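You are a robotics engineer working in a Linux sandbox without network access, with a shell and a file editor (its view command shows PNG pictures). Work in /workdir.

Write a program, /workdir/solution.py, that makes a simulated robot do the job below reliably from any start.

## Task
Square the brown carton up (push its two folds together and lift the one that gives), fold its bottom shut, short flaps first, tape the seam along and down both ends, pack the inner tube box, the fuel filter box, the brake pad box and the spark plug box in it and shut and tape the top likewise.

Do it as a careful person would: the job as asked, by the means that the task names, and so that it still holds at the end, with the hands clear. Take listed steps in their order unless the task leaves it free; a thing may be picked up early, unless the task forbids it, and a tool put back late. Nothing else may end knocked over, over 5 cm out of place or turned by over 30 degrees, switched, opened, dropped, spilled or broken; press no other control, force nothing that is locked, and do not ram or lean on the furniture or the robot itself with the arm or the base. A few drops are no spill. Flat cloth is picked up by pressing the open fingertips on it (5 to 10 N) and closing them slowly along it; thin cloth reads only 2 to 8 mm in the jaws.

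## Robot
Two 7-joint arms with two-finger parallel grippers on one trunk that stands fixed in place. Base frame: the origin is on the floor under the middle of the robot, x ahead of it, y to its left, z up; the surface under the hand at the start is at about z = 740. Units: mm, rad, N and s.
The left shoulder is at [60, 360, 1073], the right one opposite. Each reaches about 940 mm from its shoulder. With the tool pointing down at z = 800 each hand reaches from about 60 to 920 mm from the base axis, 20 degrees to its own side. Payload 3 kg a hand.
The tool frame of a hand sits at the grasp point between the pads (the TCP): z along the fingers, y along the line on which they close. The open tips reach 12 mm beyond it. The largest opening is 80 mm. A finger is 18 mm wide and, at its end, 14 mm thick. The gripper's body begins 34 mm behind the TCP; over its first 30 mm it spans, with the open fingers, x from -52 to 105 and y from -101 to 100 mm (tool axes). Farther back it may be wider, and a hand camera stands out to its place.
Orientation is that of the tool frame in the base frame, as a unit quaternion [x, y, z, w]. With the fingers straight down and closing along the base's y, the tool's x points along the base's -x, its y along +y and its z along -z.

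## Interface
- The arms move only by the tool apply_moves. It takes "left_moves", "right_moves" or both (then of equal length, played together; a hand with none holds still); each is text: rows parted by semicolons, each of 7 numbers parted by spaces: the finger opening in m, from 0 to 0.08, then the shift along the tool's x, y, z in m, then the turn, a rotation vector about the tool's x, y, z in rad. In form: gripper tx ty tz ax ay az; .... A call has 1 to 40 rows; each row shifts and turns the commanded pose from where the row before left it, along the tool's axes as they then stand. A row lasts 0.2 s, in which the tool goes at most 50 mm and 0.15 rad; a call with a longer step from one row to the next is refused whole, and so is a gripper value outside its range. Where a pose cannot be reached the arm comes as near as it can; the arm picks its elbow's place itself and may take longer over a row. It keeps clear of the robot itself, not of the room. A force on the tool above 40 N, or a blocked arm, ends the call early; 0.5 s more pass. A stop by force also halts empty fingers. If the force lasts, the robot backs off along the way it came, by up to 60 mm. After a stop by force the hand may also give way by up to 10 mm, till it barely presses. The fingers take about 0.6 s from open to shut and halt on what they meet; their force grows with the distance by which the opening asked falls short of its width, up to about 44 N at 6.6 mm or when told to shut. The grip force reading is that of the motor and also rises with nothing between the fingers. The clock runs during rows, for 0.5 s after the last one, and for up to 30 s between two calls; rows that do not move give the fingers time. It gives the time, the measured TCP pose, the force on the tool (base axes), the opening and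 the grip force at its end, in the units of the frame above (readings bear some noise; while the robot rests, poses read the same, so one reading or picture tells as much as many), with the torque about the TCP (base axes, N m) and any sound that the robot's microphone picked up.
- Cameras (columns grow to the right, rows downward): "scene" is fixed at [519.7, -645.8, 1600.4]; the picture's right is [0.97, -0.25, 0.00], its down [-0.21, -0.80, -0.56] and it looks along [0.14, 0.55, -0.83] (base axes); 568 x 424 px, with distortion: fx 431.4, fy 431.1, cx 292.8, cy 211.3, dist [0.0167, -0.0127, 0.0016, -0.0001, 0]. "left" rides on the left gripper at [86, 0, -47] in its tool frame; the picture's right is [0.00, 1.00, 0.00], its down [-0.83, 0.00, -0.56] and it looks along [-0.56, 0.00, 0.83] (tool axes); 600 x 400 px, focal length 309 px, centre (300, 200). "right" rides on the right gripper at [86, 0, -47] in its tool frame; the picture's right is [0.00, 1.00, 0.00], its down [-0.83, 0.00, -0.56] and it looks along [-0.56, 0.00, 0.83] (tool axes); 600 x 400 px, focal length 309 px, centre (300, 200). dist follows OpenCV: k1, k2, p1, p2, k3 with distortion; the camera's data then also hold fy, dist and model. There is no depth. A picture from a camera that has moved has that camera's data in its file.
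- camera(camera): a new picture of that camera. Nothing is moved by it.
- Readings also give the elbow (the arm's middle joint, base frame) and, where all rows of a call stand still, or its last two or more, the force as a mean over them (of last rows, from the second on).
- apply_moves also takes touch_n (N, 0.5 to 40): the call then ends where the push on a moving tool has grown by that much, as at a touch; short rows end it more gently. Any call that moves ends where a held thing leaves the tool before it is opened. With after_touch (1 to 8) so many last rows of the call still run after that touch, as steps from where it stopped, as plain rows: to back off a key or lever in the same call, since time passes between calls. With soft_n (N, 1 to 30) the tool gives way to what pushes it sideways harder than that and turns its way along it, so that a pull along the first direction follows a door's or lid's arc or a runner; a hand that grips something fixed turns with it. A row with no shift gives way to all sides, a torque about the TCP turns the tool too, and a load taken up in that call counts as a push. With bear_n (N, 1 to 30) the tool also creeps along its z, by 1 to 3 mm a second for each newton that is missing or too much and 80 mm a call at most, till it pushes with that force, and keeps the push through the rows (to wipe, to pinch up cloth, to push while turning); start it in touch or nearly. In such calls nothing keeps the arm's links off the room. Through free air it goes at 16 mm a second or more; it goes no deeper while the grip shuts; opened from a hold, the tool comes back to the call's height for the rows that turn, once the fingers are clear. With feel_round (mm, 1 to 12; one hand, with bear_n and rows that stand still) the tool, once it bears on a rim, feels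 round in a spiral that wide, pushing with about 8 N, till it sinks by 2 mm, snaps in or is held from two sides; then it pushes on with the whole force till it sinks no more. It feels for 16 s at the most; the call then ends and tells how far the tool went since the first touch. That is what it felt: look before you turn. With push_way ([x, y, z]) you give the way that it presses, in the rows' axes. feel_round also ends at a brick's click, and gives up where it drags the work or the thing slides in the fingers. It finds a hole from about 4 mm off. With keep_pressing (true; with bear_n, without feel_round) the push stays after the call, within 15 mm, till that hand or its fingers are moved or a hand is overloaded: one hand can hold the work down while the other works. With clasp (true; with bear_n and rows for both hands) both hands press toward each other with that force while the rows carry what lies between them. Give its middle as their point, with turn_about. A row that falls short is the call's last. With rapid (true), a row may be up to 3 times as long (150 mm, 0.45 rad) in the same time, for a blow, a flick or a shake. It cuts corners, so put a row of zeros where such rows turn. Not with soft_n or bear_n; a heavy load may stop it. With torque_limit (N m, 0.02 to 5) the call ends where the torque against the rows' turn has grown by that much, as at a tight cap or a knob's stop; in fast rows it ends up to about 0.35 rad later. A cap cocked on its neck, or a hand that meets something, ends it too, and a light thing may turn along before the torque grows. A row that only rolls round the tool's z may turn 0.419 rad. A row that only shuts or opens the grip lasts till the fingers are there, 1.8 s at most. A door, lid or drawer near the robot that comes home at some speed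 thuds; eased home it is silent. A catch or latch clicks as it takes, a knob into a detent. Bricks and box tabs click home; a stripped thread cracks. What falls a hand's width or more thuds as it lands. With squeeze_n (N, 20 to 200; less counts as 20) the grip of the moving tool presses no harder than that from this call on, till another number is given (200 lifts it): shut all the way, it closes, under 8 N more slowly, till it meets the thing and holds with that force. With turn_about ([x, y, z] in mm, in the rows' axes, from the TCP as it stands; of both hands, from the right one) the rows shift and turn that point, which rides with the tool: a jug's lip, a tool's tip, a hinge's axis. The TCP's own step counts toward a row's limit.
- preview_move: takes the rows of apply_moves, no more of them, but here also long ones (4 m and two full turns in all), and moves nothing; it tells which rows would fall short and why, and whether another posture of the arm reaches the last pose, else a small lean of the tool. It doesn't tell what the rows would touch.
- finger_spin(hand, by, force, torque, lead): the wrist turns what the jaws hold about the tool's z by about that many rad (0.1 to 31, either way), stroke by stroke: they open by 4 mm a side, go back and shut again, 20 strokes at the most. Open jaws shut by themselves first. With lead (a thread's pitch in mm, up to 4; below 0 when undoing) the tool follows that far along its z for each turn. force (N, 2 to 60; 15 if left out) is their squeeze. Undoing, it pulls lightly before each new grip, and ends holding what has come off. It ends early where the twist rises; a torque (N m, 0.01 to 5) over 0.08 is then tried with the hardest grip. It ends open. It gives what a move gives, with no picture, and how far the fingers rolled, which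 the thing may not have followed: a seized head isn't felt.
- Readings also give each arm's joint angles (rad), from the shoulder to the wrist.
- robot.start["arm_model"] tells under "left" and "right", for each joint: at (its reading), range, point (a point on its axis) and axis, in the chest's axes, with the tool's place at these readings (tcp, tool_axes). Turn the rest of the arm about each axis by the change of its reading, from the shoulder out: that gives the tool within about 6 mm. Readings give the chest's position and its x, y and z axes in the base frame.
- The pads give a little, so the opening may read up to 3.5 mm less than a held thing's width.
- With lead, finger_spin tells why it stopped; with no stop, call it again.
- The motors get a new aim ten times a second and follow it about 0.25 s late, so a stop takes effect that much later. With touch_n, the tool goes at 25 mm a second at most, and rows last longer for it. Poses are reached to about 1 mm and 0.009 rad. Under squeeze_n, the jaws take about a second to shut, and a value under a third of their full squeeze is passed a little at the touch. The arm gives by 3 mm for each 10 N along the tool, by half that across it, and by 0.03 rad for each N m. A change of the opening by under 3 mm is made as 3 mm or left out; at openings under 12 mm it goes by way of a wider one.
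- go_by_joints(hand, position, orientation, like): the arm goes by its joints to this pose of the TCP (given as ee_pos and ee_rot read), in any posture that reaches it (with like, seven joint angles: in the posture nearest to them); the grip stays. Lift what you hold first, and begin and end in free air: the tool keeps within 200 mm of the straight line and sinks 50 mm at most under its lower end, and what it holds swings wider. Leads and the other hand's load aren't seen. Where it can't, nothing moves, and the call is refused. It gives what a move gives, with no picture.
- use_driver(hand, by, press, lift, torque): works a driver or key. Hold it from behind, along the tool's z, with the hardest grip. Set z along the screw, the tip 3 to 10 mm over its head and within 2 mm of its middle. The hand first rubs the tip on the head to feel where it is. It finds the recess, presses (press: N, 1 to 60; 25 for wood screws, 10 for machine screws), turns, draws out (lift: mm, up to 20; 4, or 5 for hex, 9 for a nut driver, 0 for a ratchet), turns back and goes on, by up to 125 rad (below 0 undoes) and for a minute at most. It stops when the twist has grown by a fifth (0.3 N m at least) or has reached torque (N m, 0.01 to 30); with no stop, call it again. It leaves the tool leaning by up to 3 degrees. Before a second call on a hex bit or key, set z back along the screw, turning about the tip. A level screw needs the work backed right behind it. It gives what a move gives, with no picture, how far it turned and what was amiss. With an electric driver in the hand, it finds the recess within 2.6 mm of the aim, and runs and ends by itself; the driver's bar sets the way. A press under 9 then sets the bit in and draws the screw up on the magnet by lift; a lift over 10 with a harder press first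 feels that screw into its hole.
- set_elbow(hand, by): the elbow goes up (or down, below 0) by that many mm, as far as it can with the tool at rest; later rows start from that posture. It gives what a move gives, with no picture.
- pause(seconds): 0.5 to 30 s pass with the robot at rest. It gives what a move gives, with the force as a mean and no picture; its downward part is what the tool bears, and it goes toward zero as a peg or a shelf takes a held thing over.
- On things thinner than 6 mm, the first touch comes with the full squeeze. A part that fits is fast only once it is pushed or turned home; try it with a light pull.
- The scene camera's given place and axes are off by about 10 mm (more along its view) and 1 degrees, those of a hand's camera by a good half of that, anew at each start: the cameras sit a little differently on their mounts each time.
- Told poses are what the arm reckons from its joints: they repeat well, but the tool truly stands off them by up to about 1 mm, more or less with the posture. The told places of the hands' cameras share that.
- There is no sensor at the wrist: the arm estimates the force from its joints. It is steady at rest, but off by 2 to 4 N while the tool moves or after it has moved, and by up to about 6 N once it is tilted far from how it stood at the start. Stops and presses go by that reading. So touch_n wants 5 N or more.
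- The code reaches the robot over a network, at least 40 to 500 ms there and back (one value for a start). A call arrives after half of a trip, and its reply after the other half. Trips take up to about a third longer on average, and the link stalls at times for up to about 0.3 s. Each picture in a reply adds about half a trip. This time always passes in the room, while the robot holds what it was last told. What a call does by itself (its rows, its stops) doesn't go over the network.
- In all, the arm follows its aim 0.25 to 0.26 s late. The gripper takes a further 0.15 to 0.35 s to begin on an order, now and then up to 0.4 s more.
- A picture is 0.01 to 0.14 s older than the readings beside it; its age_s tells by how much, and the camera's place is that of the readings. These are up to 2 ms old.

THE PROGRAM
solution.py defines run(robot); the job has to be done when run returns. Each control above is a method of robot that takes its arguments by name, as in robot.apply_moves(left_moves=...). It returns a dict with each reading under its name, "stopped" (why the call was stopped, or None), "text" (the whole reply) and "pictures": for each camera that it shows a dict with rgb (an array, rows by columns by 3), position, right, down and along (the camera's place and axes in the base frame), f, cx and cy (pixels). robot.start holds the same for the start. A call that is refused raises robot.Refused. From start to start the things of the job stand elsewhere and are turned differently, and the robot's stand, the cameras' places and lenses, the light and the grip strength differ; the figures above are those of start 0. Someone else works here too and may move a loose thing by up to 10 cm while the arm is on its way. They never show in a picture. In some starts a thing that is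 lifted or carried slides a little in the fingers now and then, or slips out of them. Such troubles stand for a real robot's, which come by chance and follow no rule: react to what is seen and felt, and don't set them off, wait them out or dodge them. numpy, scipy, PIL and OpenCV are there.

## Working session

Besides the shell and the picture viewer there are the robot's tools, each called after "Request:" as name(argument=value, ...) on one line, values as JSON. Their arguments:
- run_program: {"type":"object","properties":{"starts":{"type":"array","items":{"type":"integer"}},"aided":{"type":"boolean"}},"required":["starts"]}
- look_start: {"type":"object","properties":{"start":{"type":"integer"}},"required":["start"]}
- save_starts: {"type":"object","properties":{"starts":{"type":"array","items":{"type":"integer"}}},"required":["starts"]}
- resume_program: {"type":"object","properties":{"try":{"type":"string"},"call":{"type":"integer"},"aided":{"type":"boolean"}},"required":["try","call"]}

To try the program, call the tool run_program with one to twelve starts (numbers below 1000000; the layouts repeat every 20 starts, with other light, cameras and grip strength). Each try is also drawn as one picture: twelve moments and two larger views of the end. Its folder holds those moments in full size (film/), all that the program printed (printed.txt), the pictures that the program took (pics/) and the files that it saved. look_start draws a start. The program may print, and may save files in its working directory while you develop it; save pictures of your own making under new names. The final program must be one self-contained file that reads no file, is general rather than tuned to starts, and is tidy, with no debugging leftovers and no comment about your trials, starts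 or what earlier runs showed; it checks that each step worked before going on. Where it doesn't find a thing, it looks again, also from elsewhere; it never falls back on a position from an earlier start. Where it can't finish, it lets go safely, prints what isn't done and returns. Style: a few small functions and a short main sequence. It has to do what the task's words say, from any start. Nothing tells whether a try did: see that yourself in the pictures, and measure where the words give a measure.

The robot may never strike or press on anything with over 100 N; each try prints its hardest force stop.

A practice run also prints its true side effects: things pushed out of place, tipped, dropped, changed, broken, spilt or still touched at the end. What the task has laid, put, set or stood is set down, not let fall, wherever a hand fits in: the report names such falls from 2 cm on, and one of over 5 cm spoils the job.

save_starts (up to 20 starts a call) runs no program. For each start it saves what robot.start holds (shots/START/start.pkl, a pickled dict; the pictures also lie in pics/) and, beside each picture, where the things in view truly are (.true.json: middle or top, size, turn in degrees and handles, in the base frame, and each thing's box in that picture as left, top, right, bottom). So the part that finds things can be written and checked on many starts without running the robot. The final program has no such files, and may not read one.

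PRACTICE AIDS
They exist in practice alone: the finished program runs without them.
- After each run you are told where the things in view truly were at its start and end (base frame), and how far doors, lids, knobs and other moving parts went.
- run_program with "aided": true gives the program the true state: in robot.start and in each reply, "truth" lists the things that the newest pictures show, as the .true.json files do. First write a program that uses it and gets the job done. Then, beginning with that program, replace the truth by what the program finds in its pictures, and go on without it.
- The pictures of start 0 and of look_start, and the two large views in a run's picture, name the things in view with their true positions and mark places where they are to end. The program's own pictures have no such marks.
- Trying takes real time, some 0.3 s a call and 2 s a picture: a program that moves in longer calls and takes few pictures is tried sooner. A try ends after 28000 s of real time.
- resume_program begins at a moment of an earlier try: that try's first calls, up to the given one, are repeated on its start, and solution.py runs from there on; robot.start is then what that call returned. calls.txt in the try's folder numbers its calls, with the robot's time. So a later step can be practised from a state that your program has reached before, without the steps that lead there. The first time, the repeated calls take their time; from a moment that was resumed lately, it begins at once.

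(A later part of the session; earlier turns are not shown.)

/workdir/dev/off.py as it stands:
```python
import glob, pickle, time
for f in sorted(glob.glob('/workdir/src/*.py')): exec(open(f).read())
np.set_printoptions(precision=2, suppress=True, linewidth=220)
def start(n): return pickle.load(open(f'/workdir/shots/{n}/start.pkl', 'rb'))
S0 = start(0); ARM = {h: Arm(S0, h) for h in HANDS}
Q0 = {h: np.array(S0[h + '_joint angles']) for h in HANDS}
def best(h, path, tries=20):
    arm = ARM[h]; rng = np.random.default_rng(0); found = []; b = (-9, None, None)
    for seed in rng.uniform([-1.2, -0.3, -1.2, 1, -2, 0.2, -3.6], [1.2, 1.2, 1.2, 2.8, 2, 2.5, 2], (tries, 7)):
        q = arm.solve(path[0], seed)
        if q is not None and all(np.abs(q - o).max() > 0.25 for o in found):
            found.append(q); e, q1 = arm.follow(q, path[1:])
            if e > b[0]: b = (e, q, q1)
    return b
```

Request:
run_program(starts=[32,33,34,35,36,37,38,39], aided=true)

```text
start 32: the program ran to its end; ended at 13 s after 11 calls; force stops 0; side effects: none; picture: runs/060_start32/film.png
truly, at the start (base frame, mm): brown carton middle [626.0, -164.0, 742.0], turned -88.0 degrees; inner tube box middle [749.0, 35.0, 762.0], turned 157.0 degrees; brown carton inside top [577.0, -165.0, 818.0], turned -88.0 degrees; fuel filter box middle [789.0, 131.0, 760.0], turned 7.0 degrees; brake pad box middle [557.0, 145.0, 751.0], turned -106.0 degrees; spark plug box middle [561.0, 24.0, 753.0], turned 145.0 degrees; brown carton back bottom flap middle [537.0, -317.0, 751.0], turned to 0.0 degrees (shut 90.0, open 0.0); brown carton back wall middle [631.0, -313.0, 751.0], turned to 178.0 degrees (shut 90.0, open 0.0); brown carton right bottom flap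 middle [542.0, -347.0, 744.0], turned to -0.0 degrees (shut 90.0, open 0.0); brown carton front bottom flap middle [532.0, -167.0, 742.0], turned to 0.0 degrees (shut 90.0, open 0.0); brown carton right wall middle [632.0, -344.0, 744.0], turned to 2.0 degrees (shut 90.0, open 0.0); brown carton left bottom flap middle [535.0, -136.0, 748.0], turned to 0.0 degrees (shut 90.0, open 0.0); brown carton left wall middle [625.0, -134.0, 748.0], turned to 2.0 degrees (shut 90.0, open 0.0); brown carton back top flap middle [725.0, -310.0, 751.0], turned to 0.0 degrees (shut 90.0, open 0.0); brown carton right top flap middle [722.0, -341.0, 744.0], turned to -0.0 degrees (shut 90.0, open 0.0); brown carton front top flap middle [720.0, -161.0, 742.0], turned to 0.0 degrees (shut 90.0, open 0.0)
truly, at the end (base frame, mm): brown carton middle [626.0, -164.0, 742.0], turned -88.0 degrees; inner tube box middle [749.0, 35.0, 762.0], turned 157.0 degrees; brown carton inside top [577.0, -165.0, 818.0], turned -88.0 degrees; fuel filter box middle [789.0, 131.0, 760.0], turned 7.0 degrees; spark plug box middle [561.0, 24.0, 753.0], turned 145.0 degrees; brown carton left bottom flap middle [535.0, -136.0, 748.0], turned to 0.0 degrees (shut 90.0, open 0.0); brown carton left wall middle [625.0, -134.0, 748.0], turned to 2.0 degrees (shut 90.0, open 0.0); brown carton right bottom flap middle [542.0, -347.0, 744.0], turned to -0.0 degrees (shut 90.0, open 0.0); brown carton front bottom flap middle [532.0, -167.0, 742.0], turned to 0.0 degrees (shut 90.0, open 0.0); brown carton back bottom flap middle [537.0, -317.0, 751.0], turned to 0.0 degrees (shut 90.0, open 0.0); brown carton right wall middle [632.0, -344.0, 744.0], turned to 2.0 degrees (shut 90.0, open 0.0); brown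 carton back wall middle [631.0, -313.0, 751.0], turned to 178.0 degrees (shut 90.0, open 0.0); blue tape gun middle [673.0, -565.0, 769.0], turned 20.0 degrees; brown carton left top flap middle [715.0, -131.0, 748.0], turned to 0.0 degrees (shut 90.0, open 0.0); brown carton right top flap middle [722.0, -341.0, 744.0], turned to -0.0 degrees (shut 90.0, open 0.0); brown carton front top flap middle [720.0, -161.0, 742.0], turned to 0.0 degrees (shut 90.0, open 0.0)
truly, parts that move: brown carton back bottom flap turns from 90 (shut) to 0 (open) degrees: 0 at the start, 0 to 0 on the way, 0 at the end; brown carton back wall turns from 90 (shut) to 0 (open) degrees: 178 at the start, 178 to 178 on the way, 178 at the end; brown carton right bottom flap turns from 90 (shut) to 0 (open) degrees: -0 at the start, -0 to -0 on the way, -0 at the end; brown carton front bottom flap turns from 90 (shut) to 0 (open) degrees: 0 at the start, 0 to 0 on the way, 0 at the end; brown carton right wall turns from 90 (shut) to 0 (open) degrees: 2 at the start, 2 to 2 on the way, 2 at the end; brown carton left bottom flap turns from 90 (shut) to 0 (open) degrees: 0 at the start, 0 to 0 on the way, 0 at the end; brown carton left wall turns from 90 (shut) to 0 (open) degrees: 2 at the start, 2 to 2 on the way, 2 at the end; brown carton back top flap turns from 90 (shut) to 0 (open) degrees: 0 at the start, 0 to 0 on the way, 0 at the end
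0.8 0.9 0.7 grip [27.0, 27.1] 10.9

start 33: the program ran to its end; ended at 14 s after 11 calls; force stops 0; side effects: none; picture: runs/060_start33/film.png
truly, at the start (base frame, mm): brown carton middle [653.0, -113.0, 742.0], turned -104.0 degrees; inner tube box middle [439.0, 186.0, 762.0], turned -142.0 degrees; brown carton inside top [605.0, -100.0, 818.0], turned -104.0 degrees; fuel filter box middle [673.0, 94.0, 760.0], turned 19.0 degrees; brake pad box middle [552.0, 185.0, 751.0], turned 64.0 degrees; spark plug box middle [451.0, 54.0, 753.0], turned -61.0 degrees; brown carton back bottom flap middle [525.0, -235.0, 751.0], turned to 0.0 degrees (shut 90.0, open 0.0); brown carton back wall middle [616.0, -258.0, 751.0], turned to 178.0 degrees (shut 90.0, open 0.0); brown carton front bottom flap middle [562.0, -90.0, 742.0], turned to 0.0 degrees (shut 90.0, open 0.0); brown carton back top flap middle [707.0, -281.0, 751.0], turned to 0.0 degrees (shut 90.0, open 0.0); blue tape gun middle [630.0, -457.0, 769.0], turned 5.0 degrees; brown carton left bottom flap middle [573.0, -61.0, 748.0], turned to 0.0 degrees (shut 90.0, open 0.0); brown carton left wall middle [660.0, -83.0, 748.0], turned to 2.0 degrees (shut 90.0, open 0.0); brown carton front top flap middle [744.0, -135.0, 742.0], turned to 0.0 degrees (shut 90.0, open 0.0); brown carton left top flap middle [748.0, -105.0, 748.0], turned to 0.0 degrees (shut 90.0, open 0.0)
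truly, at the end (base frame, mm): brown carton middle [653.0, -113.0, 742.0], turned -104.0 degrees; inner tube box middle [439.0, 186.0, 762.0], turned -142.0 degrees; brown carton inside top [605.0, -100.0, 818.0], turned -104.0 degrees; fuel filter box middle [673.0, 94.0, 760.0], turned 19.0 degrees; brake pad box middle [552.0, 185.0, 751.0], turned 64.0 degrees; spark plug box middle [451.0, 54.0, 753.0], turned -61.0 degrees; brown carton left bottom flap middle [573.0, -61.0, 748.0], turned to 0.0 degrees (shut 90.0, open 0.0); blue tape gun middle [630.0, -457.0, 769.0], turned 5.0 degrees; brown carton front bottom flap middle [562.0, -90.0, 742.0], turned to 0.0 degrees (shut 90.0, open 0.0); brown carton left wall middle [660.0, -83.0, 748.0], turned to 2.0 degrees (shut 90.0, open 0.0); brown carton right wall middle [609.0, -287.0, 744.0], turned to 2.0 degrees (shut 90.0, open 0.0); brown carton back bottom flap middle [525.0, -235.0, 751.0], turned to 0.0 degrees (shut 90.0, open 0.0); brown carton right bottom flap middle [522.0, -265.0, 744.0], turned to -0.0 degrees (shut 90.0, open 0.0); brown carton back wall middle [616.0, -258.0, 751.0], turned to 178.0 degrees (shut 90.0, open 0.0); brown carton left top flap middle [748.0, -105.0, 748.0], turned to 0.0 degrees (shut 90.0, open 0.0); brown carton front top flap middle [744.0, -135.0, 742.0], turned to 0.0 degrees (shut 90.0, open 0.0)
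truly, parts that move: brown carton back bottom flap turns from 90 (shut) to 0 (open) degrees: 0 at the start, 0 to 0 on the way, 0 at the end; brown carton back wall turns from 90 (shut) to 0 (open) degrees: 178 at the start, 178 to 178 on the way, 178 at the end; brown carton front bottom flap turns from 90 (shut) to 0 (open) degrees: 0 at the start, 0 to 0 on the way, 0 at the end; brown carton back top flap turns from 90 (shut) to 0 (open) degrees: 0 at the start, 0 to 0 on the way, 0 at the end; brown carton left bottom flap turns from 90 (shut) to 0 (open) degrees: 0 at the start, 0 to 0 on the way, 0 at the end; brown carton left wall turns from 90 (shut) to 0 (open) degrees: 2 at the start, 2 to 2 on the way, 2 at the end; brown carton front top flap turns from 90 (shut) to 0 (open) degrees: 0 at the start, 0 to 0 on the way, 0 at the end; brown carton left top flap turns from 90 (shut) to 0 (open) degrees: 0 at the start, 0 to 0 on the way, 0 at the end
0.7 0.9 0.7 grip [29.2, 28.8] 12.5

start 34: the program ran to its end; ended at 11 s after 11 calls; force stops 0; side effects: none; picture: runs/060_start34/film.png
truly, at the start (base frame, mm): brown carton middle [645.0, -213.0, 742.0], turned -78.0 degrees; inner tube box middle [742.0, -41.0, 762.0], turned -15.0 degrees; brown carton inside top [597.0, -223.0, 818.0], turned -78.0 degrees; fuel filter box middle [592.0, 31.0, 760.0], turned 165.0 degrees; brake pad box middle [691.0, 73.0, 751.0], turned -71.0 degrees; spark plug box middle [567.0, -56.0, 753.0], turned -166.0 degrees; brown carton back bottom flap middle [585.0, -379.0, 751.0], turned to 0.0 degrees (shut 90.0, open 0.0); brown carton right bottom flap middle [595.0, -407.0, 744.0], turned to -0.0 degrees (shut 90.0, open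 0.0); brown carton front bottom flap middle [553.0, -232.0, 742.0], turned to 0.0 degrees (shut 90.0, open 0.0); brown carton left bottom flap middle [551.0, -202.0, 748.0], turned to 0.0 degrees (shut 90.0, open 0.0); brown carton back wall middle [676.0, -359.0, 751.0], turned to 178.0 degrees (shut 90.0, open 0.0); brown carton right wall middle [683.0, -389.0, 744.0], turned to 2.0 degrees (shut 90.0, open 0.0); brown carton left wall middle [639.0, -183.0, 748.0], turned to 2.0 degrees (shut 90.0, open 0.0); brown carton back top flap middle [768.0, -340.0, 751.0], turned to 0.0 degrees (shut 90.0, open 0.0); brown carton right top flap middle [771.0, -370.0, 744.0], turned to -0.0 degrees (shut 90.0, open 0.0); brown carton front top flap middle [737.0, -193.0, 742.0], turned to 0.0 degrees (shut 90.0, open 0.0)
truly, at the end (base frame, mm): brown carton middle [645.0, -213.0, 742.0], turned -78.0 degrees; inner tube box middle [742.0, -41.0, 762.0], turned -15.0 degrees; brown carton inside top [597.0, -223.0, 818.0], turned -78.0 degrees; fuel filter box middle [592.0, 31.0, 760.0], turned 165.0 degrees; brake pad box middle [691.0, 73.0, 751.0], turned -71.0 degrees; spark plug box middle [567.0, -56.0, 753.0], turned -166.0 degrees; brown carton back bottom flap middle [585.0, -379.0, 751.0], turned to 0.0 degrees (shut 90.0, open 0.0); brown carton right bottom flap middle [595.0, -407.0, 744.0], turned to -0.0 degrees (shut 90.0, open 0.0); brown carton right wall middle [683.0, -389.0, 744.0], turned to 2.0 degrees (shut 90.0, open 0.0); brown carton back wall middle [676.0, -359.0, 751.0], turned to 178.0 degrees (shut 90.0, open 0.0); brown carton left bottom flap middle [551.0, -202.0, 748.0], turned to 0.0 degrees (shut 90.0, open 0.0); brown carton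 left wall middle [639.0, -183.0, 748.0], turned to 2.0 degrees (shut 90.0, open 0.0); brown carton front bottom flap middle [553.0, -232.0, 742.0], turned to 0.0 degrees (shut 90.0, open 0.0); brown carton left top flap middle [727.0, -164.0, 748.0], turned to 0.0 degrees (shut 90.0, open 0.0); brown carton right top flap middle [771.0, -370.0, 744.0], turned to -0.0 degrees (shut 90.0, open 0.0); brown carton front top flap middle [737.0, -193.0, 742.0], turned to 0.0 degrees (shut 90.0, open 0.0)
truly, parts that move: brown carton back bottom flap turns from 90 (shut) to 0 (open) degrees: 0 at the start, 0 to 0 on the way, 0 at the end; brown carton right bottom flap turns from 90 (shut) to 0 (open) degrees: -0 at the start, -0 to -0 on the way, -0 at the end; brown carton front bottom flap turns from 90 (shut) to 0 (open) degrees: 0 at the start, 0 to 0 on the way, 0 at the end; brown carton left bottom flap turns from 90 (shut) to 0 (open) degrees: 0 at the start, 0 to 0 on the way, 0 at the end; brown carton back wall turns from 90 (shut) to 0 (open) degrees: 178 at the start, 178 to 178 on the way, 178 at the end; brown carton right wall turns from 90 (shut) to 0 (open) degrees: 2 at the start, 2 to 2 on the way, 2 at the end; brown carton left wall turns from 90 (shut) to 0 (open) degrees: 2 at the start, 2 to 2 on the way, 2 at the end; brown carton back top flap turns from 90 (shut) to 0 (open) degrees: 0 at the start, 0 to 0 on the way, 0 at the end
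0.7 0.9 0.7 grip [16.9, 18.7] 9.1

start 35: the program ran to its end; ended at 13 s after 11 calls; force stops 0; side effects: none; picture: runs/060_start35/film.png
truly, at the start (base frame, mm): brown carton middle [489.0, -167.0, 742.0], turned -92.0 degrees; inner tube box middle [646.0, 38.0, 762.0], turned -24.0 degrees; brown carton inside top [439.0, -165.0, 818.0], turned -92.0 degrees; fuel filter box middle [334.0, -54.0, 760.0], turned -93.0 degrees; brake pad box middle [456.0, 28.0, 751.0], turned 3.0 degrees; spark plug box middle [322.0, 76.0, 753.0], turned -84.0 degrees; brown carton back wall middle [483.0, -317.0, 751.0], turned to 178.0 degrees (shut 90.0, open 0.0); brown carton right wall middle [481.0, -347.0, 744.0], turned to 2.0 degrees (shut 90.0, open 0.0); brown carton back top flap middle [576.0, -321.0, 751.0], turned to 0.0 degrees (shut 90.0, open 0.0); brown carton back bottom flap middle [389.0, -313.0, 751.0], turned to 0.0 degrees (shut 90.0, open 0.0); brown carton right top flap middle [571.0, -350.0, 744.0], turned to -0.0 degrees (shut 90.0, open 0.0); brown carton right bottom flap middle [392.0, -343.0, 744.0], turned to -0.0 degrees (shut 90.0, open 0.0); brown carton left wall middle [490.0, -137.0, 748.0], turned to 2.0 degrees (shut 90.0, open 0.0); brown carton front top flap middle [583.0, -171.0, 742.0], turned to 0.0 degrees (shut 90.0, open 0.0); brown carton left top flap middle [580.0, -141.0, 748.0], turned to 0.0 degrees (shut 90.0, open 0.0); brown carton front bottom flap middle [395.0, -163.0, 742.0], turned to 0.0 degrees (shut 90.0, open 0.0)
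truly, at the end (base frame, mm): brown carton middle [489.0, -167.0, 742.0], turned -92.0 degrees; inner tube box middle [646.0, 38.0, 762.0], turned -24.0 degrees; brown carton inside top [439.0, -165.0, 818.0], turned -92.0 degrees; fuel filter box middle [334.0, -54.0, 760.0], turned -93.0 degrees; brake pad box middle [456.0, 28.0, 751.0], turned 3.0 degrees; spark plug box middle [322.0, 76.0, 753.0], turned -84.0 degrees; blue tape gun middle [490.0, -554.0, 769.0], turned 24.0 degrees; brown carton left top flap middle [580.0, -141.0, 748.0], turned to 0.0 degrees (shut 90.0, open 0.0); brown carton right top flap middle [571.0, -350.0, 744.0], turned to -0.0 degrees (shut 90.0, open 0.0); brown carton left wall middle [490.0, -137.0, 748.0], turned to 2.0 degrees (shut 90.0, open 0.0); brown carton back top flap middle [576.0, -321.0, 751.0], turned to 0.0 degrees (shut 90.0, open 0.0); brown carton front top flap middle [583.0, -171.0, 742.0], turned to 0.0 degrees (shut 90.0, open 0.0); brown carton right wall middle [481.0, -347.0, 744.0], turned to 2.0 degrees (shut 90.0, open 0.0); brown carton back wall middle [483.0, -317.0, 751.0], turned to 178.0 degrees (shut 90.0, open 0.0); brown carton left bottom flap middle [400.0, -133.0, 748.0], turned to 0.0 degrees (shut 90.0, open 0.0); brown carton right bottom flap middle [392.0, -343.0, 744.0], turned to -0.0 degrees (shut 90.0, open 0.0)
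truly, parts that move: brown carton back wall turns from 90 (shut) to 0 (open) degrees: 178 at the start, 178 to 178 on the way, 178 at the end; brown carton right wall turns from 90 (shut) to 0 (open) degrees: 2 at the start, 2 to 2 on the way, 2 at the end; brown carton back top flap turns from 90 (shut) to 0 (open) degrees: 0 at the start, 0 to 0 on the way, 0 at the end; brown carton back bottom flap turns from 90 (shut) to 0 (open) degrees: 0 at the start, 0 to 0 on the way, 0 at the end; brown carton right top flap turns from 90 (shut) to 0 (open) degrees: -0 at the start, -0 to -0 on the way, -0 at the end; brown carton right bottom flap turns from 90 (shut) to 0 (open) degrees: -0 at the start, -0 to -0 on the way, -0 at the end; brown carton left wall turns from 90 (shut) to 0 (open) degrees: 2 at the start, 2 to 2 on the way, 2 at the end; brown carton front top flap turns from 90 (shut) to 0 (open) degrees: 0 at the start, 0 to 0 on the way, 0 at the end
0.7 0.9 0.7 grip [28.7, 28.6] 11.1

start 36: the program ran to its end; ended at 12 s after 11 calls; force stops 0; side effects: none; picture: runs/060_start36/film.png
truly, at the start (base frame, mm): brown carton middle [617.0, -190.0, 742.0], turned -85.0 degrees; inner tube box middle [651.0, 13.0, 762.0], turned -57.0 degrees; brown carton inside top [568.0, -194.0, 818.0], turned -85.0 degrees; fuel filter box middle [792.0, 56.0, 760.0], turned -23.0 degrees; brake pad box middle [494.0, 59.0, 751.0], turned 91.0 degrees; spark plug box middle [462.0, -93.0, 753.0], turned -87.0 degrees; brown carton back bottom flap middle [536.0, -347.0, 751.0], turned to 0.0 degrees (shut 90.0, open 0.0); brown carton right bottom flap middle [543.0, -377.0, 744.0], turned to -0.0 degrees (shut 90.0, open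 0.0); brown carton back wall middle [630.0, -340.0, 751.0], turned to 178.0 degrees (shut 90.0, open 0.0); brown carton right wall middle [632.0, -370.0, 744.0], turned to 2.0 degrees (shut 90.0, open 0.0); brown carton front bottom flap middle [524.0, -198.0, 742.0], turned to 0.0 degrees (shut 90.0, open 0.0); brown carton left bottom flap middle [525.0, -168.0, 748.0], turned to 0.0 degrees (shut 90.0, open 0.0); brown carton back top flap middle [723.0, -332.0, 751.0], turned to 0.0 degrees (shut 90.0, open 0.0); brown carton left wall middle [615.0, -160.0, 748.0], turned to 2.0 degrees (shut 90.0, open 0.0); brown carton front top flap middle [711.0, -183.0, 742.0], turned to 0.0 degrees (shut 90.0, open 0.0); brown carton left top flap middle [704.0, -153.0, 748.0], turned to 0.0 degrees (shut 90.0, open 0.0)
truly, at the end (base frame, mm): brown carton middle [617.0, -190.0, 742.0], turned -85.0 degrees; inner tube box middle [651.0, 13.0, 762.0], turned -57.0 degrees; brown carton inside top [568.0, -194.0, 818.0], turned -85.0 degrees; fuel filter box middle [792.0, 56.0, 760.0], turned -23.0 degrees; brake pad box middle [494.0, 59.0, 751.0], turned 91.0 degrees; spark plug box middle [462.0, -93.0, 753.0], turned -87.0 degrees; brown carton right bottom flap middle [543.0, -377.0, 744.0], turned to -0.0 degrees (shut 90.0, open 0.0); brown carton back bottom flap middle [536.0, -347.0, 751.0], turned to 0.0 degrees (shut 90.0, open 0.0); brown carton right wall middle [632.0, -370.0, 744.0], turned to 2.0 degrees (shut 90.0, open 0.0); brown carton left bottom flap middle [525.0, -168.0, 748.0], turned to 0.0 degrees (shut 90.0, open 0.0); brown carton left wall middle [615.0, -160.0, 748.0], turned to 2.0 degrees (shut 90.0, open 0.0); brown carton back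 wall middle [630.0, -340.0, 751.0], turned to 178.0 degrees (shut 90.0, open 0.0); brown carton front bottom flap middle [524.0, -198.0, 742.0], turned to 0.0 degrees (shut 90.0, open 0.0); brown carton left top flap middle [704.0, -153.0, 748.0], turned to 0.0 degrees (shut 90.0, open 0.0); blue tape gun middle [661.0, -597.0, 769.0], turned 5.0 degrees; brown carton right top flap middle [722.0, -362.0, 744.0], turned to -0.0 degrees (shut 90.0, open 0.0)
truly, parts that move: brown carton back bottom flap turns from 90 (shut) to 0 (open) degrees: 0 at the start, 0 to 0 on the way, 0 at the end; brown carton right bottom flap turns from 90 (shut) to 0 (open) degrees: -0 at the start, -0 to -0 on the way, -0 at the end; brown carton back wall turns from 90 (shut) to 0 (open) degrees: 178 at the start, 178 to 178 on the way, 178 at the end; brown carton right wall turns from 90 (shut) to 0 (open) degrees: 2 at the start, 2 to 2 on the way, 2 at the end; brown carton front bottom flap turns from 90 (shut) to 0 (open) degrees: 0 at the start, 0 to 0 on the way, 0 at the end; brown carton left bottom flap turns from 90 (shut) to 0 (open) degrees: 0 at the start, 0 to 0 on the way, 0 at the end; brown carton back top flap turns from 90 (shut) to 0 (open) degrees: 0 at the start, 0 to 0 on the way, 0 at the end; brown carton left wall turns from 90 (shut) to 0 (open) degrees: 2 at the start, 2 to 2 on the way, 2 at the end
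0.7 0.9 0.7 grip [31.2, 31.8] 10.2

start 37: the program ran to its end; ended at 16 s after 11 calls; force stops 0; side effects: none; picture: runs/060_start37/film.png
truly, at the start (base frame, mm): brown carton middle [626.0, -211.0, 742.0], turned -115.0 degrees; inner tube box middle [744.0, 17.0, 762.0], turned -138.0 degrees; brown carton inside top [582.0, -189.0, 818.0], turned -115.0 degrees; fuel filter box middle [727.0, 128.0, 760.0], turned -89.0 degrees; brake pad box middle [518.0, 109.0, 751.0], turned -81.0 degrees; spark plug box middle [623.0, 77.0, 753.0], turned 177.0 degrees; brown carton back bottom flap middle [477.0, -306.0, 751.0], turned to 0.0 degrees (shut 90.0, open 0.0); brown carton right bottom flap middle [468.0, -334.0, 744.0], turned to -0.0 degrees (shut 90.0, open 0.0); brown carton back wall middle [562.0, -346.0, 751.0], turned to 178.0 degrees (shut 90.0, open 0.0); brown carton right wall middle [549.0, -373.0, 744.0], turned to 2.0 degrees (shut 90.0, open 0.0); brown carton front bottom flap middle [542.0, -170.0, 742.0], turned to 0.0 degrees (shut 90.0, open 0.0); brown carton left bottom flap middle [558.0, -145.0, 748.0], turned to 0.0 degrees (shut 90.0, open 0.0); brown carton left wall middle [639.0, -183.0, 748.0], turned to 2.0 degrees (shut 90.0, open 0.0); brown carton back top flap middle [647.0, -386.0, 751.0], turned to 0.0 degrees (shut 90.0, open 0.0); brown carton right top flap middle [630.0, -412.0, 744.0], turned to -0.0 degrees (shut 90.0, open 0.0); brown carton front top flap middle [711.0, -251.0, 742.0], turned to 0.0 degrees (shut 90.0, open 0.0)
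truly, at the end (base frame, mm): brown carton middle [626.0, -211.0, 742.0], turned -115.0 degrees; inner tube box middle [744.0, 17.0, 762.0], turned -138.0 degrees; brown carton inside top [582.0, -189.0, 818.0], turned -115.0 degrees; fuel filter box middle [727.0, 128.0, 760.0], turned -89.0 degrees; brake pad box middle [518.0, 109.0, 751.0], turned -81.0 degrees; spark plug box middle [623.0, 77.0, 753.0], turned 177.0 degrees; brown carton right wall middle [549.0, -373.0, 744.0], turned to 2.0 degrees (shut 90.0, open 0.0); brown carton left bottom flap middle [558.0, -145.0, 748.0], turned to 0.0 degrees (shut 90.0, open 0.0); brown carton right top flap middle [630.0, -412.0, 744.0], turned to -0.0 degrees (shut 90.0, open 0.0); brown carton back wall middle [562.0, -346.0, 751.0], turned to 178.0 degrees (shut 90.0, open 0.0); brown carton back top flap middle [647.0, -386.0, 751.0], turned to 0.0 degrees (shut 90.0, open 0.0); brown carton front bottom flap middle [542.0, -170.0, 742.0], turned to 0.0 degrees (shut 90.0, open 0.0); blue tape gun middle [677.0, -539.0, 769.0], turned 32.0 degrees; brown carton right bottom flap middle [468.0, -334.0, 744.0], turned to -0.0 degrees (shut 90.0, open 0.0); brown carton left wall middle [639.0, -183.0, 748.0], turned to 2.0 degrees (shut 90.0, open 0.0); brown carton back bottom flap middle [477.0, -306.0, 751.0], turned to 0.0 degrees (shut 90.0, open 0.0)
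truly, parts that move: brown carton back bottom flap turns from 90 (shut) to 0 (open) degrees: 0 at the start, 0 to 0 on the way, 0 at the end; brown carton right bottom flap turns from 90 (shut) to 0 (open) degrees: -0 at the start, -0 to -0 on the way, -0 at the end; brown carton back wall turns from 90 (shut) to 0 (open) degrees: 178 at the start, 178 to 178 on the way, 178 at the end; brown carton right wall turns from 90 (shut) to 0 (open) degrees: 2 at the start, 2 to 2 on the way, 2 at the end; brown carton front bottom flap turns from 90 (shut) to 0 (open) degrees: 0 at the start, 0 to 0 on the way, 0 at the end; brown carton left bottom flap turns from 90 (shut) to 0 (open) degrees: 0 at the start, 0 to 0 on the way, 0 at the end; brown carton left wall turns from 90 (shut) to 0 (open) degrees: 2 at the start, 2 to 2 on the way, 2 at the end; brown carton back top flap turns from 90 (shut) to 0 (open) degrees: 0 at the start, 0 to 0 on the way, 0 at the end
0.8 0.9 0.7 grip [20.0, 21.8] 13.7

start 38: the program ran to its end; ended at 11 s after 11 calls; force stops 0; side effects: none; picture: runs/060_start38/film.png
truly, at the start (base frame, mm): brown carton middle [615.0, -247.0, 742.0], turned -108.0 degrees; inner tube box middle [657.0, -48.0, 762.0], turned 0.0 degrees; brown carton inside top [568.0, -231.0, 818.0], turned -108.0 degrees; fuel filter box middle [575.0, 87.0, 760.0], turned -90.0 degrees; brake pad box middle [457.0, 29.0, 751.0], turned -13.0 degrees; spark plug box middle [536.0, -63.0, 753.0], turned -166.0 degrees; brown carton back bottom flap middle [479.0, -360.0, 751.0], turned to 0.0 degrees (shut 90.0, open 0.0); brown carton back wall middle [568.0, -389.0, 751.0], turned to 178.0 degrees (shut 90.0, open 0.0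); brown carton right bottom flap middle [473.0, -390.0, 744.0], turned to -0.0 degrees (shut 90.0, open 0.0); brown carton back top flap middle [657.0, -418.0, 751.0], turned to 0.0 degrees (shut 90.0, open 0.0); brown carton front bottom flap middle [526.0, -217.0, 742.0], turned to 0.0 degrees (shut 90.0, open 0.0); brown carton left bottom flap middle [539.0, -190.0, 748.0], turned to 0.0 degrees (shut 90.0, open 0.0); brown carton left wall middle [624.0, -218.0, 748.0], turned to 2.0 degrees (shut 90.0, open 0.0); blue tape gun middle [602.0, -592.0, 769.0], turned -2.0 degrees; brown carton front top flap middle [704.0, -276.0, 742.0], turned to 0.0 degrees (shut 90.0, open 0.0); brown carton left top flap middle [710.0, -246.0, 748.0], turned to 0.0 degrees (shut 90.0, open 0.0)
truly, at the end (base frame, mm): brown carton middle [615.0, -247.0, 742.0], turned -108.0 degrees; inner tube box middle [657.0, -48.0, 762.0], turned 0.0 degrees; brown carton inside top [568.0, -231.0, 818.0], turned -108.0 degrees; fuel filter box middle [575.0, 87.0, 760.0], turned -90.0 degrees; brake pad box middle [457.0, 29.0, 751.0], turned -13.0 degrees; spark plug box middle [536.0, -63.0, 753.0], turned -166.0 degrees; brown carton back wall middle [568.0, -389.0, 751.0], turned to 178.0 degrees (shut 90.0, open 0.0); brown carton right wall middle [559.0, -418.0, 744.0], turned to 2.0 degrees (shut 90.0, open 0.0); brown carton right top flap middle [644.0, -446.0, 744.0], turned to -0.0 degrees (shut 90.0, open 0.0); brown carton back top flap middle [657.0, -418.0, 751.0], turned to 0.0 degrees (shut 90.0, open 0.0); brown carton right bottom flap middle [473.0, -390.0, 744.0], turned to -0.0 degrees (shut 90.0, open 0.0); brown carton back bottom flap middle [479.0, -360.0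, 751.0], turned to 0.0 degrees (shut 90.0, open 0.0); brown carton left bottom flap middle [539.0, -190.0, 748.0], turned to 0.0 degrees (shut 90.0, open 0.0); blue tape gun middle [602.0, -592.0, 769.0], turned -2.0 degrees; brown carton front bottom flap middle [526.0, -217.0, 742.0], turned to 0.0 degrees (shut 90.0, open 0.0); brown carton left wall middle [624.0, -218.0, 748.0], turned to 2.0 degrees (shut 90.0, open 0.0)
truly, parts that move: brown carton back bottom flap turns from 90 (shut) to 0 (open) degrees: 0 at the start, 0 to 0 on the way, 0 at the end; brown carton back wall turns from 90 (shut) to 0 (open) degrees: 178 at the start, 178 to 178 on the way, 178 at the end; brown carton right bottom flap turns from 90 (shut) to 0 (open) degrees: -0 at the start, -0 to -0 on the way, -0 at the end; brown carton back top flap turns from 90 (shut) to 0 (open) degrees: 0 at the start, 0 to 0 on the way, 0 at the end; brown carton front bottom flap turns from 90 (shut) to 0 (open) degrees: 0 at the start, 0 to 0 on the way, 0 at the end; brown carton left bottom flap turns from 90 (shut) to 0 (open) degrees: 0 at the start, 0 to 0 on the way, 0 at the end; brown carton left wall turns from 90 (shut) to 0 (open) degrees: 2 at the start, 2 to 2 on the way, 2 at the end; brown carton front top flap turns from 90 (shut) to 0 (open) degrees: 0 at the start, 0 to 0 on the way, 0 at the end
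0.7 0.9 0.7 grip [15.9, 15.9] 9.7

start 39: the program ran to its end; ended at 10 s after 11 calls; force stops 0; side effects: none; picture: runs/060_start39/film.png
truly, at the start (base frame, mm): brown carton middle [443.0, -140.0, 742.0], turned -85.0 degrees; inner tube box middle [587.0, 81.0, 762.0], turned 37.0 degrees; brown carton inside top [394.0, -145.0, 818.0], turned -85.0 degrees; fuel filter box middle [709.0, 84.0, 760.0], turned 158.0 degrees; brake pad box middle [471.0, 186.0, 751.0], turned -71.0 degrees; spark plug box middle [416.0, 82.0, 753.0], turned 135.0 degrees; brown carton back top flap middle [551.0, -281.0, 751.0], turned to 0.0 degrees (shut 90.0, open 0.0); brown carton back wall middle [457.0, -289.0, 751.0], turned to 178.0 degrees (shut 90.0, open 0.0); brown carton front top flap middle [537.0, -132.0, 742.0], turned to 0.0 degrees (shut 90.0, open 0.0); blue tape gun middle [532.0, -535.0, 769.0], turned -5.0 degrees; brown carton left top flap middle [530.0, -102.0, 748.0], turned to 0.0 degrees (shut 90.0, open 0.0); brown carton back bottom flap middle [364.0, -298.0, 751.0], turned to 0.0 degrees (shut 90.0, open 0.0); brown carton left wall middle [441.0, -110.0, 748.0], turned to 2.0 degrees (shut 90.0, open 0.0); leaflet middle [899.0, -232.0, 873.0], turned -94.0 degrees; brown carton front bottom flap middle [350.0, -149.0, 742.0], turned to 0.0 degrees (shut 90.0, open 0.0); brown carton left bottom flap middle [351.0, -118.0, 748.0], turned to 0.0 degrees (shut 90.0, open 0.0)
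truly, at the end (base frame, mm): brown carton middle [443.0, -140.0, 742.0], turned -85.0 degrees; inner tube box middle [587.0, 81.0, 762.0], turned 37.0 degrees; brown carton inside top [394.0, -145.0, 818.0], turned -85.0 degrees; fuel filter box middle [709.0, 84.0, 760.0], turned 158.0 degrees; brake pad box middle [471.0, 186.0, 751.0], turned -71.0 degrees; spark plug box middle [416.0, 82.0, 753.0], turned 135.0 degrees; blue tape gun middle [532.0, -535.0, 769.0], turned -5.0 degrees; brown carton left top flap middle [530.0, -102.0, 748.0], turned to 0.0 degrees (shut 90.0, open 0.0); brown carton front top flap middle [537.0, -132.0, 742.0], turned to 0.0 degrees (shut 90.0, open 0.0); brown carton left wall middle [441.0, -110.0, 748.0], turned to 2.0 degrees (shut 90.0, open 0.0); brown carton right top flap middle [549.0, -311.0, 744.0], turned to -0.0 degrees (shut 90.0, open 0.0); brown carton back top flap middle [551.0, -281.0, 751.0], turned to 0.0 degrees (shut 90.0, open 0.0); brown carton right wall middle [460.0, -320.0, 744.0], turned to 2.0 degrees (shut 90.0, open 0.0); brown carton back wall middle [457.0, -289.0, 751.0], turned to 178.0 degrees (shut 90.0, open 0.0); brown carton left bottom flap middle [351.0, -118.0, 748.0], turned to 0.0 degrees (shut 90.0, open 0.0); brown carton right bottom flap middle [370.0, -328.0, 744.0], turned to -0.0 degrees (shut 90.0, open 0.0)
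truly, parts that move: brown carton back top flap turns from 90 (shut) to 0 (open) degrees: 0 at the start, 0 to 0 on the way, 0 at the end; brown carton back wall turns from 90 (shut) to 0 (open) degrees: 178 at the start, 178 to 178 on the way, 178 at the end; brown carton front top flap turns from 90 (shut) to 0 (open) degrees: 0 at the start, 0 to 0 on the way, 0 at the end; brown carton left top flap turns from 90 (shut) to 0 (open) degrees: 0 at the start, 0 to 0 on the way, 0 at the end; brown carton back bottom flap turns from 90 (shut) to 0 (open) degrees: 0 at the start, 0 to 0 on the way, 0 at the end; brown carton left wall turns from 90 (shut) to 0 (open) degrees: 2 at the start, 2 to 2 on the way, 2 at the end; brown carton front bottom flap turns from 90 (shut) to 0 (open) degrees: 0 at the start, 0 to 0 on the way, 0 at the end; brown carton left bottom flap turns from 90 (shut) to 0 (open) degrees: 0 at the start, 0 to 0 on the way, 0 at the end
0.8 0.9 0.7 grip [22.4, 23.4] 8.2
```

```bash
cd /workdir
python3 dev/t1.py
```

```text
4_start0 | -0.2  0.8 -0.1 71/96 | -0.3  0.4  0.1 91/96 | -0.4  0.6 -0.1 79/97 | -1.9  1.2  1.1 79/93 | -1.4  0.3 -0.2 90/93 | -1.1 -0.1  0.1 85/96 | 2.9 1.8
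_start20 | -0.2  0.9 -0.0 62/96 |  0.0  0.5  0.1 95/96 |  0.1  1.3 -0.1 67/97 | -0.8  2.0  0.7 77/92 | -1.2  1.6 -0.3 60/93 | -1.2  0.7  0.0 69/96 | 6.0 1.8
_start21 | -0.6  0.3  0.7 77/96 | -0.2  1.0 -0.0 79/89 | -2.5  1.6  0.1 84/95 | -2.7  0.9  0.9 65/92 | -1.9  0.6  0.7 75/93 | -2.3 -0.2 -0.1 56/92 | 3.4 1.8
_start22 |  0.1  1.9 -0.5 85/94 |  0.3  1.1 -0.0 78/94 |  1.5  0.6  0.0 84/94 |  1.3  1.8 -0.1 85/87 |  1.1  1.2  0.2 84/92 |  0.8  2.0  0.3 80/93 | 3.3 1.9
_start23 | -0.8 -0.3 -0.6 75/98 |  0.5  0.7 -0.3 94/96 |  1.2  0.9  0.5 67/96 | -0.0  1.6  0.1 65/96 |  0.2  0.8  0.2 83/96 |  1.1  2.2  0.7 72/95 | 4.3 1.9
_start24 |  0.4 -0.1  0.5 67/96 | -0.3 -0.0  0.0 60/91 | -1.0  0.5  0.4 93/94 | -1.2  0.8 -0.1 92/92 | -0.4  0.7 -0.1 88/93 | -1.2  0.1  0.2 94/95 | 5.8 2.1
_start25 | -0.2  1.3 -0.3 46/96 |  0.3  0.7 -0.1 63/94 |  1.0  1.9  0.0 49/94 |  1.0  1.2  0.5 81/93 |  0.4  1.8 -0.7 60/93 |  1.1  2.5 -0.4 87/91 | 6.9 2.0
_start26 | -0.7 -0.5 -0.4 70/92 |  0.6 -1.8  0.6 81/90 | -0.7 -0.5 -0.1 79/95 |  0.5 -0.0 -0.5 67/93 |  0.9 -0.6 -0.4 81/95 |  0.5 -0.3  0.1 56/92 | 3.7 1.7
_start27 | -0.5  1.9 -0.1 91/95 | -0.5  0.4  0.1 88/92 | -0.3 -0.6 -0.0 94/95 | -1.3 -0.7  0.7 90/92 | -1.2  0.2  0.5 90/91 | -1.6 -0.6  1.6 87/91 | 3.2 2.0
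_start28 |  0.4 -0.4  0.4 72/97 |  1.0 -0.7  0.0 71/88 |  0.5 -0.1  0.0 84/95 | -0.7 -0.5 -0.3 92/92 | -0.6 -0.8  0.4 90/93 | -0.1 -0.8  0.3 68/96 | 3.7 1.9
_start29 | -0.3 -0.3 -0.1 80/96 | -0.3 -0.6  0.3 89/93 | -1.2 -1.9  0.4 89/97 | -2.3 -0.3  0.2 90/94 | -1.8 -1.3  0.2 92/93 | -1.3 -2.3  0.5 82/96 | 3.0 2.2
_start30 |  1.4  0.2  0.0 63/96 |  1.6 -0.0  0.1 76/96 |  0.6  0.3  0.1 77/97 |  0.1  1.0  0.1 94/94 | -0.8 -0.2 -0.2 79/95 | -0.2  1.1  0.5 90/90 | 5.1 1.9
_start31 |  0.9 -0.2  0.2 81/95 |  0.8 -1.1 -0.4 86/97 |  0.6  1.0  0.0 81/97 |  1.9  1.3  0.4 76/96 |  0.3  2.0 -0.5 86/94 | -0.7  1.1 -0.4 94/96 | 3.1 1.8
_start32 | -0.2  0.6 -0.2 86/97 |  0.2  0.6  0.6 88/95 | -0.8  1.0  0.2 84/96 | -0.7  0.8  0.6 92/91 | -1.2  0.4  0.2 91/91 | -2.1 -0.1  0.4 90/95 | 3.0 1.9
_start33 | -0.8 -0.1 -0.1 60/91 | -0.3 -0.3  0.1 66/89 | -0.9 -0.5  0.4 76/91 | -0.5 -1.3 -0.3 62/92 | -0.8 -1.1  0.6 73/93 | -0.8 -0.9 -0.2 60/93 | 6.3 1.8
_start34 | -1.1  0.1  0.0 77/96 | -1.6 -0.2  0.3 73/96 | -2.3  0.4  0.3 89/97 | -2.1  0.3 -0.3 85/95 | -1.5  0.2  0.2 88/95 | -2.7 -0.2  0.5 77/96 | 2.8 1.7
_start35 | -0.7 -1.5 -0.0 83/94 |  0.8  0.7  0.2 91/96 | -0.7  0.6  0.5 90/96 | -1.6 -0.4 -0.6 71/88 | -1.1 -0.1  0.7 77/94 | -1.9 -0.2 -0.1 87/88 | 2.7 2.0
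_start36 |  0.5 -0.6 -0.2 82/94 |  1.4  0.1 -0.2 96/96 |  0.1 -0.2  0.3 90/97 | -0.6  0.5  0.1 88/94 | -0.5 -0.4  0.1 82/93 | -0.4 -1.8  0.6 90/96 | 2.9 1.7
_start37 | -0.9 -0.2 -0.2 93/95 | -0.6 -0.4  0.0 92/94 | -0.8 -0.1 -0.3 88/96 | -2.6 -0.3  0.5 91/91 | -1.8 -0.1 -0.2 92/93 | -1.7 -0.2  0.5 91/94 | 2.9 2.0
_start38 | -0.5 -0.8 -0.0 91/95 | -0.6 -1.3 -0.2 93/96 | -0.7 -1.8  0.4 96/97 | -1.1 -1.1 -0.3 87/91 | -1.3 -1.9  0.4 93/94 | -1.5 -1.9 -0.3 95/96 | 2.9 1.8
_start39 |  2.2 -1.2  0.7 91/89 |  0.9 -0.3 -0.3 94/95 |  1.7 -0.3 -0.2 94/94 |  1.0  0.3  0.2 87/94 |  2.4 -0.9 -0.6 91/91 |  1.3 -0.4  0.1 84/91 | 3.0 1.9
```

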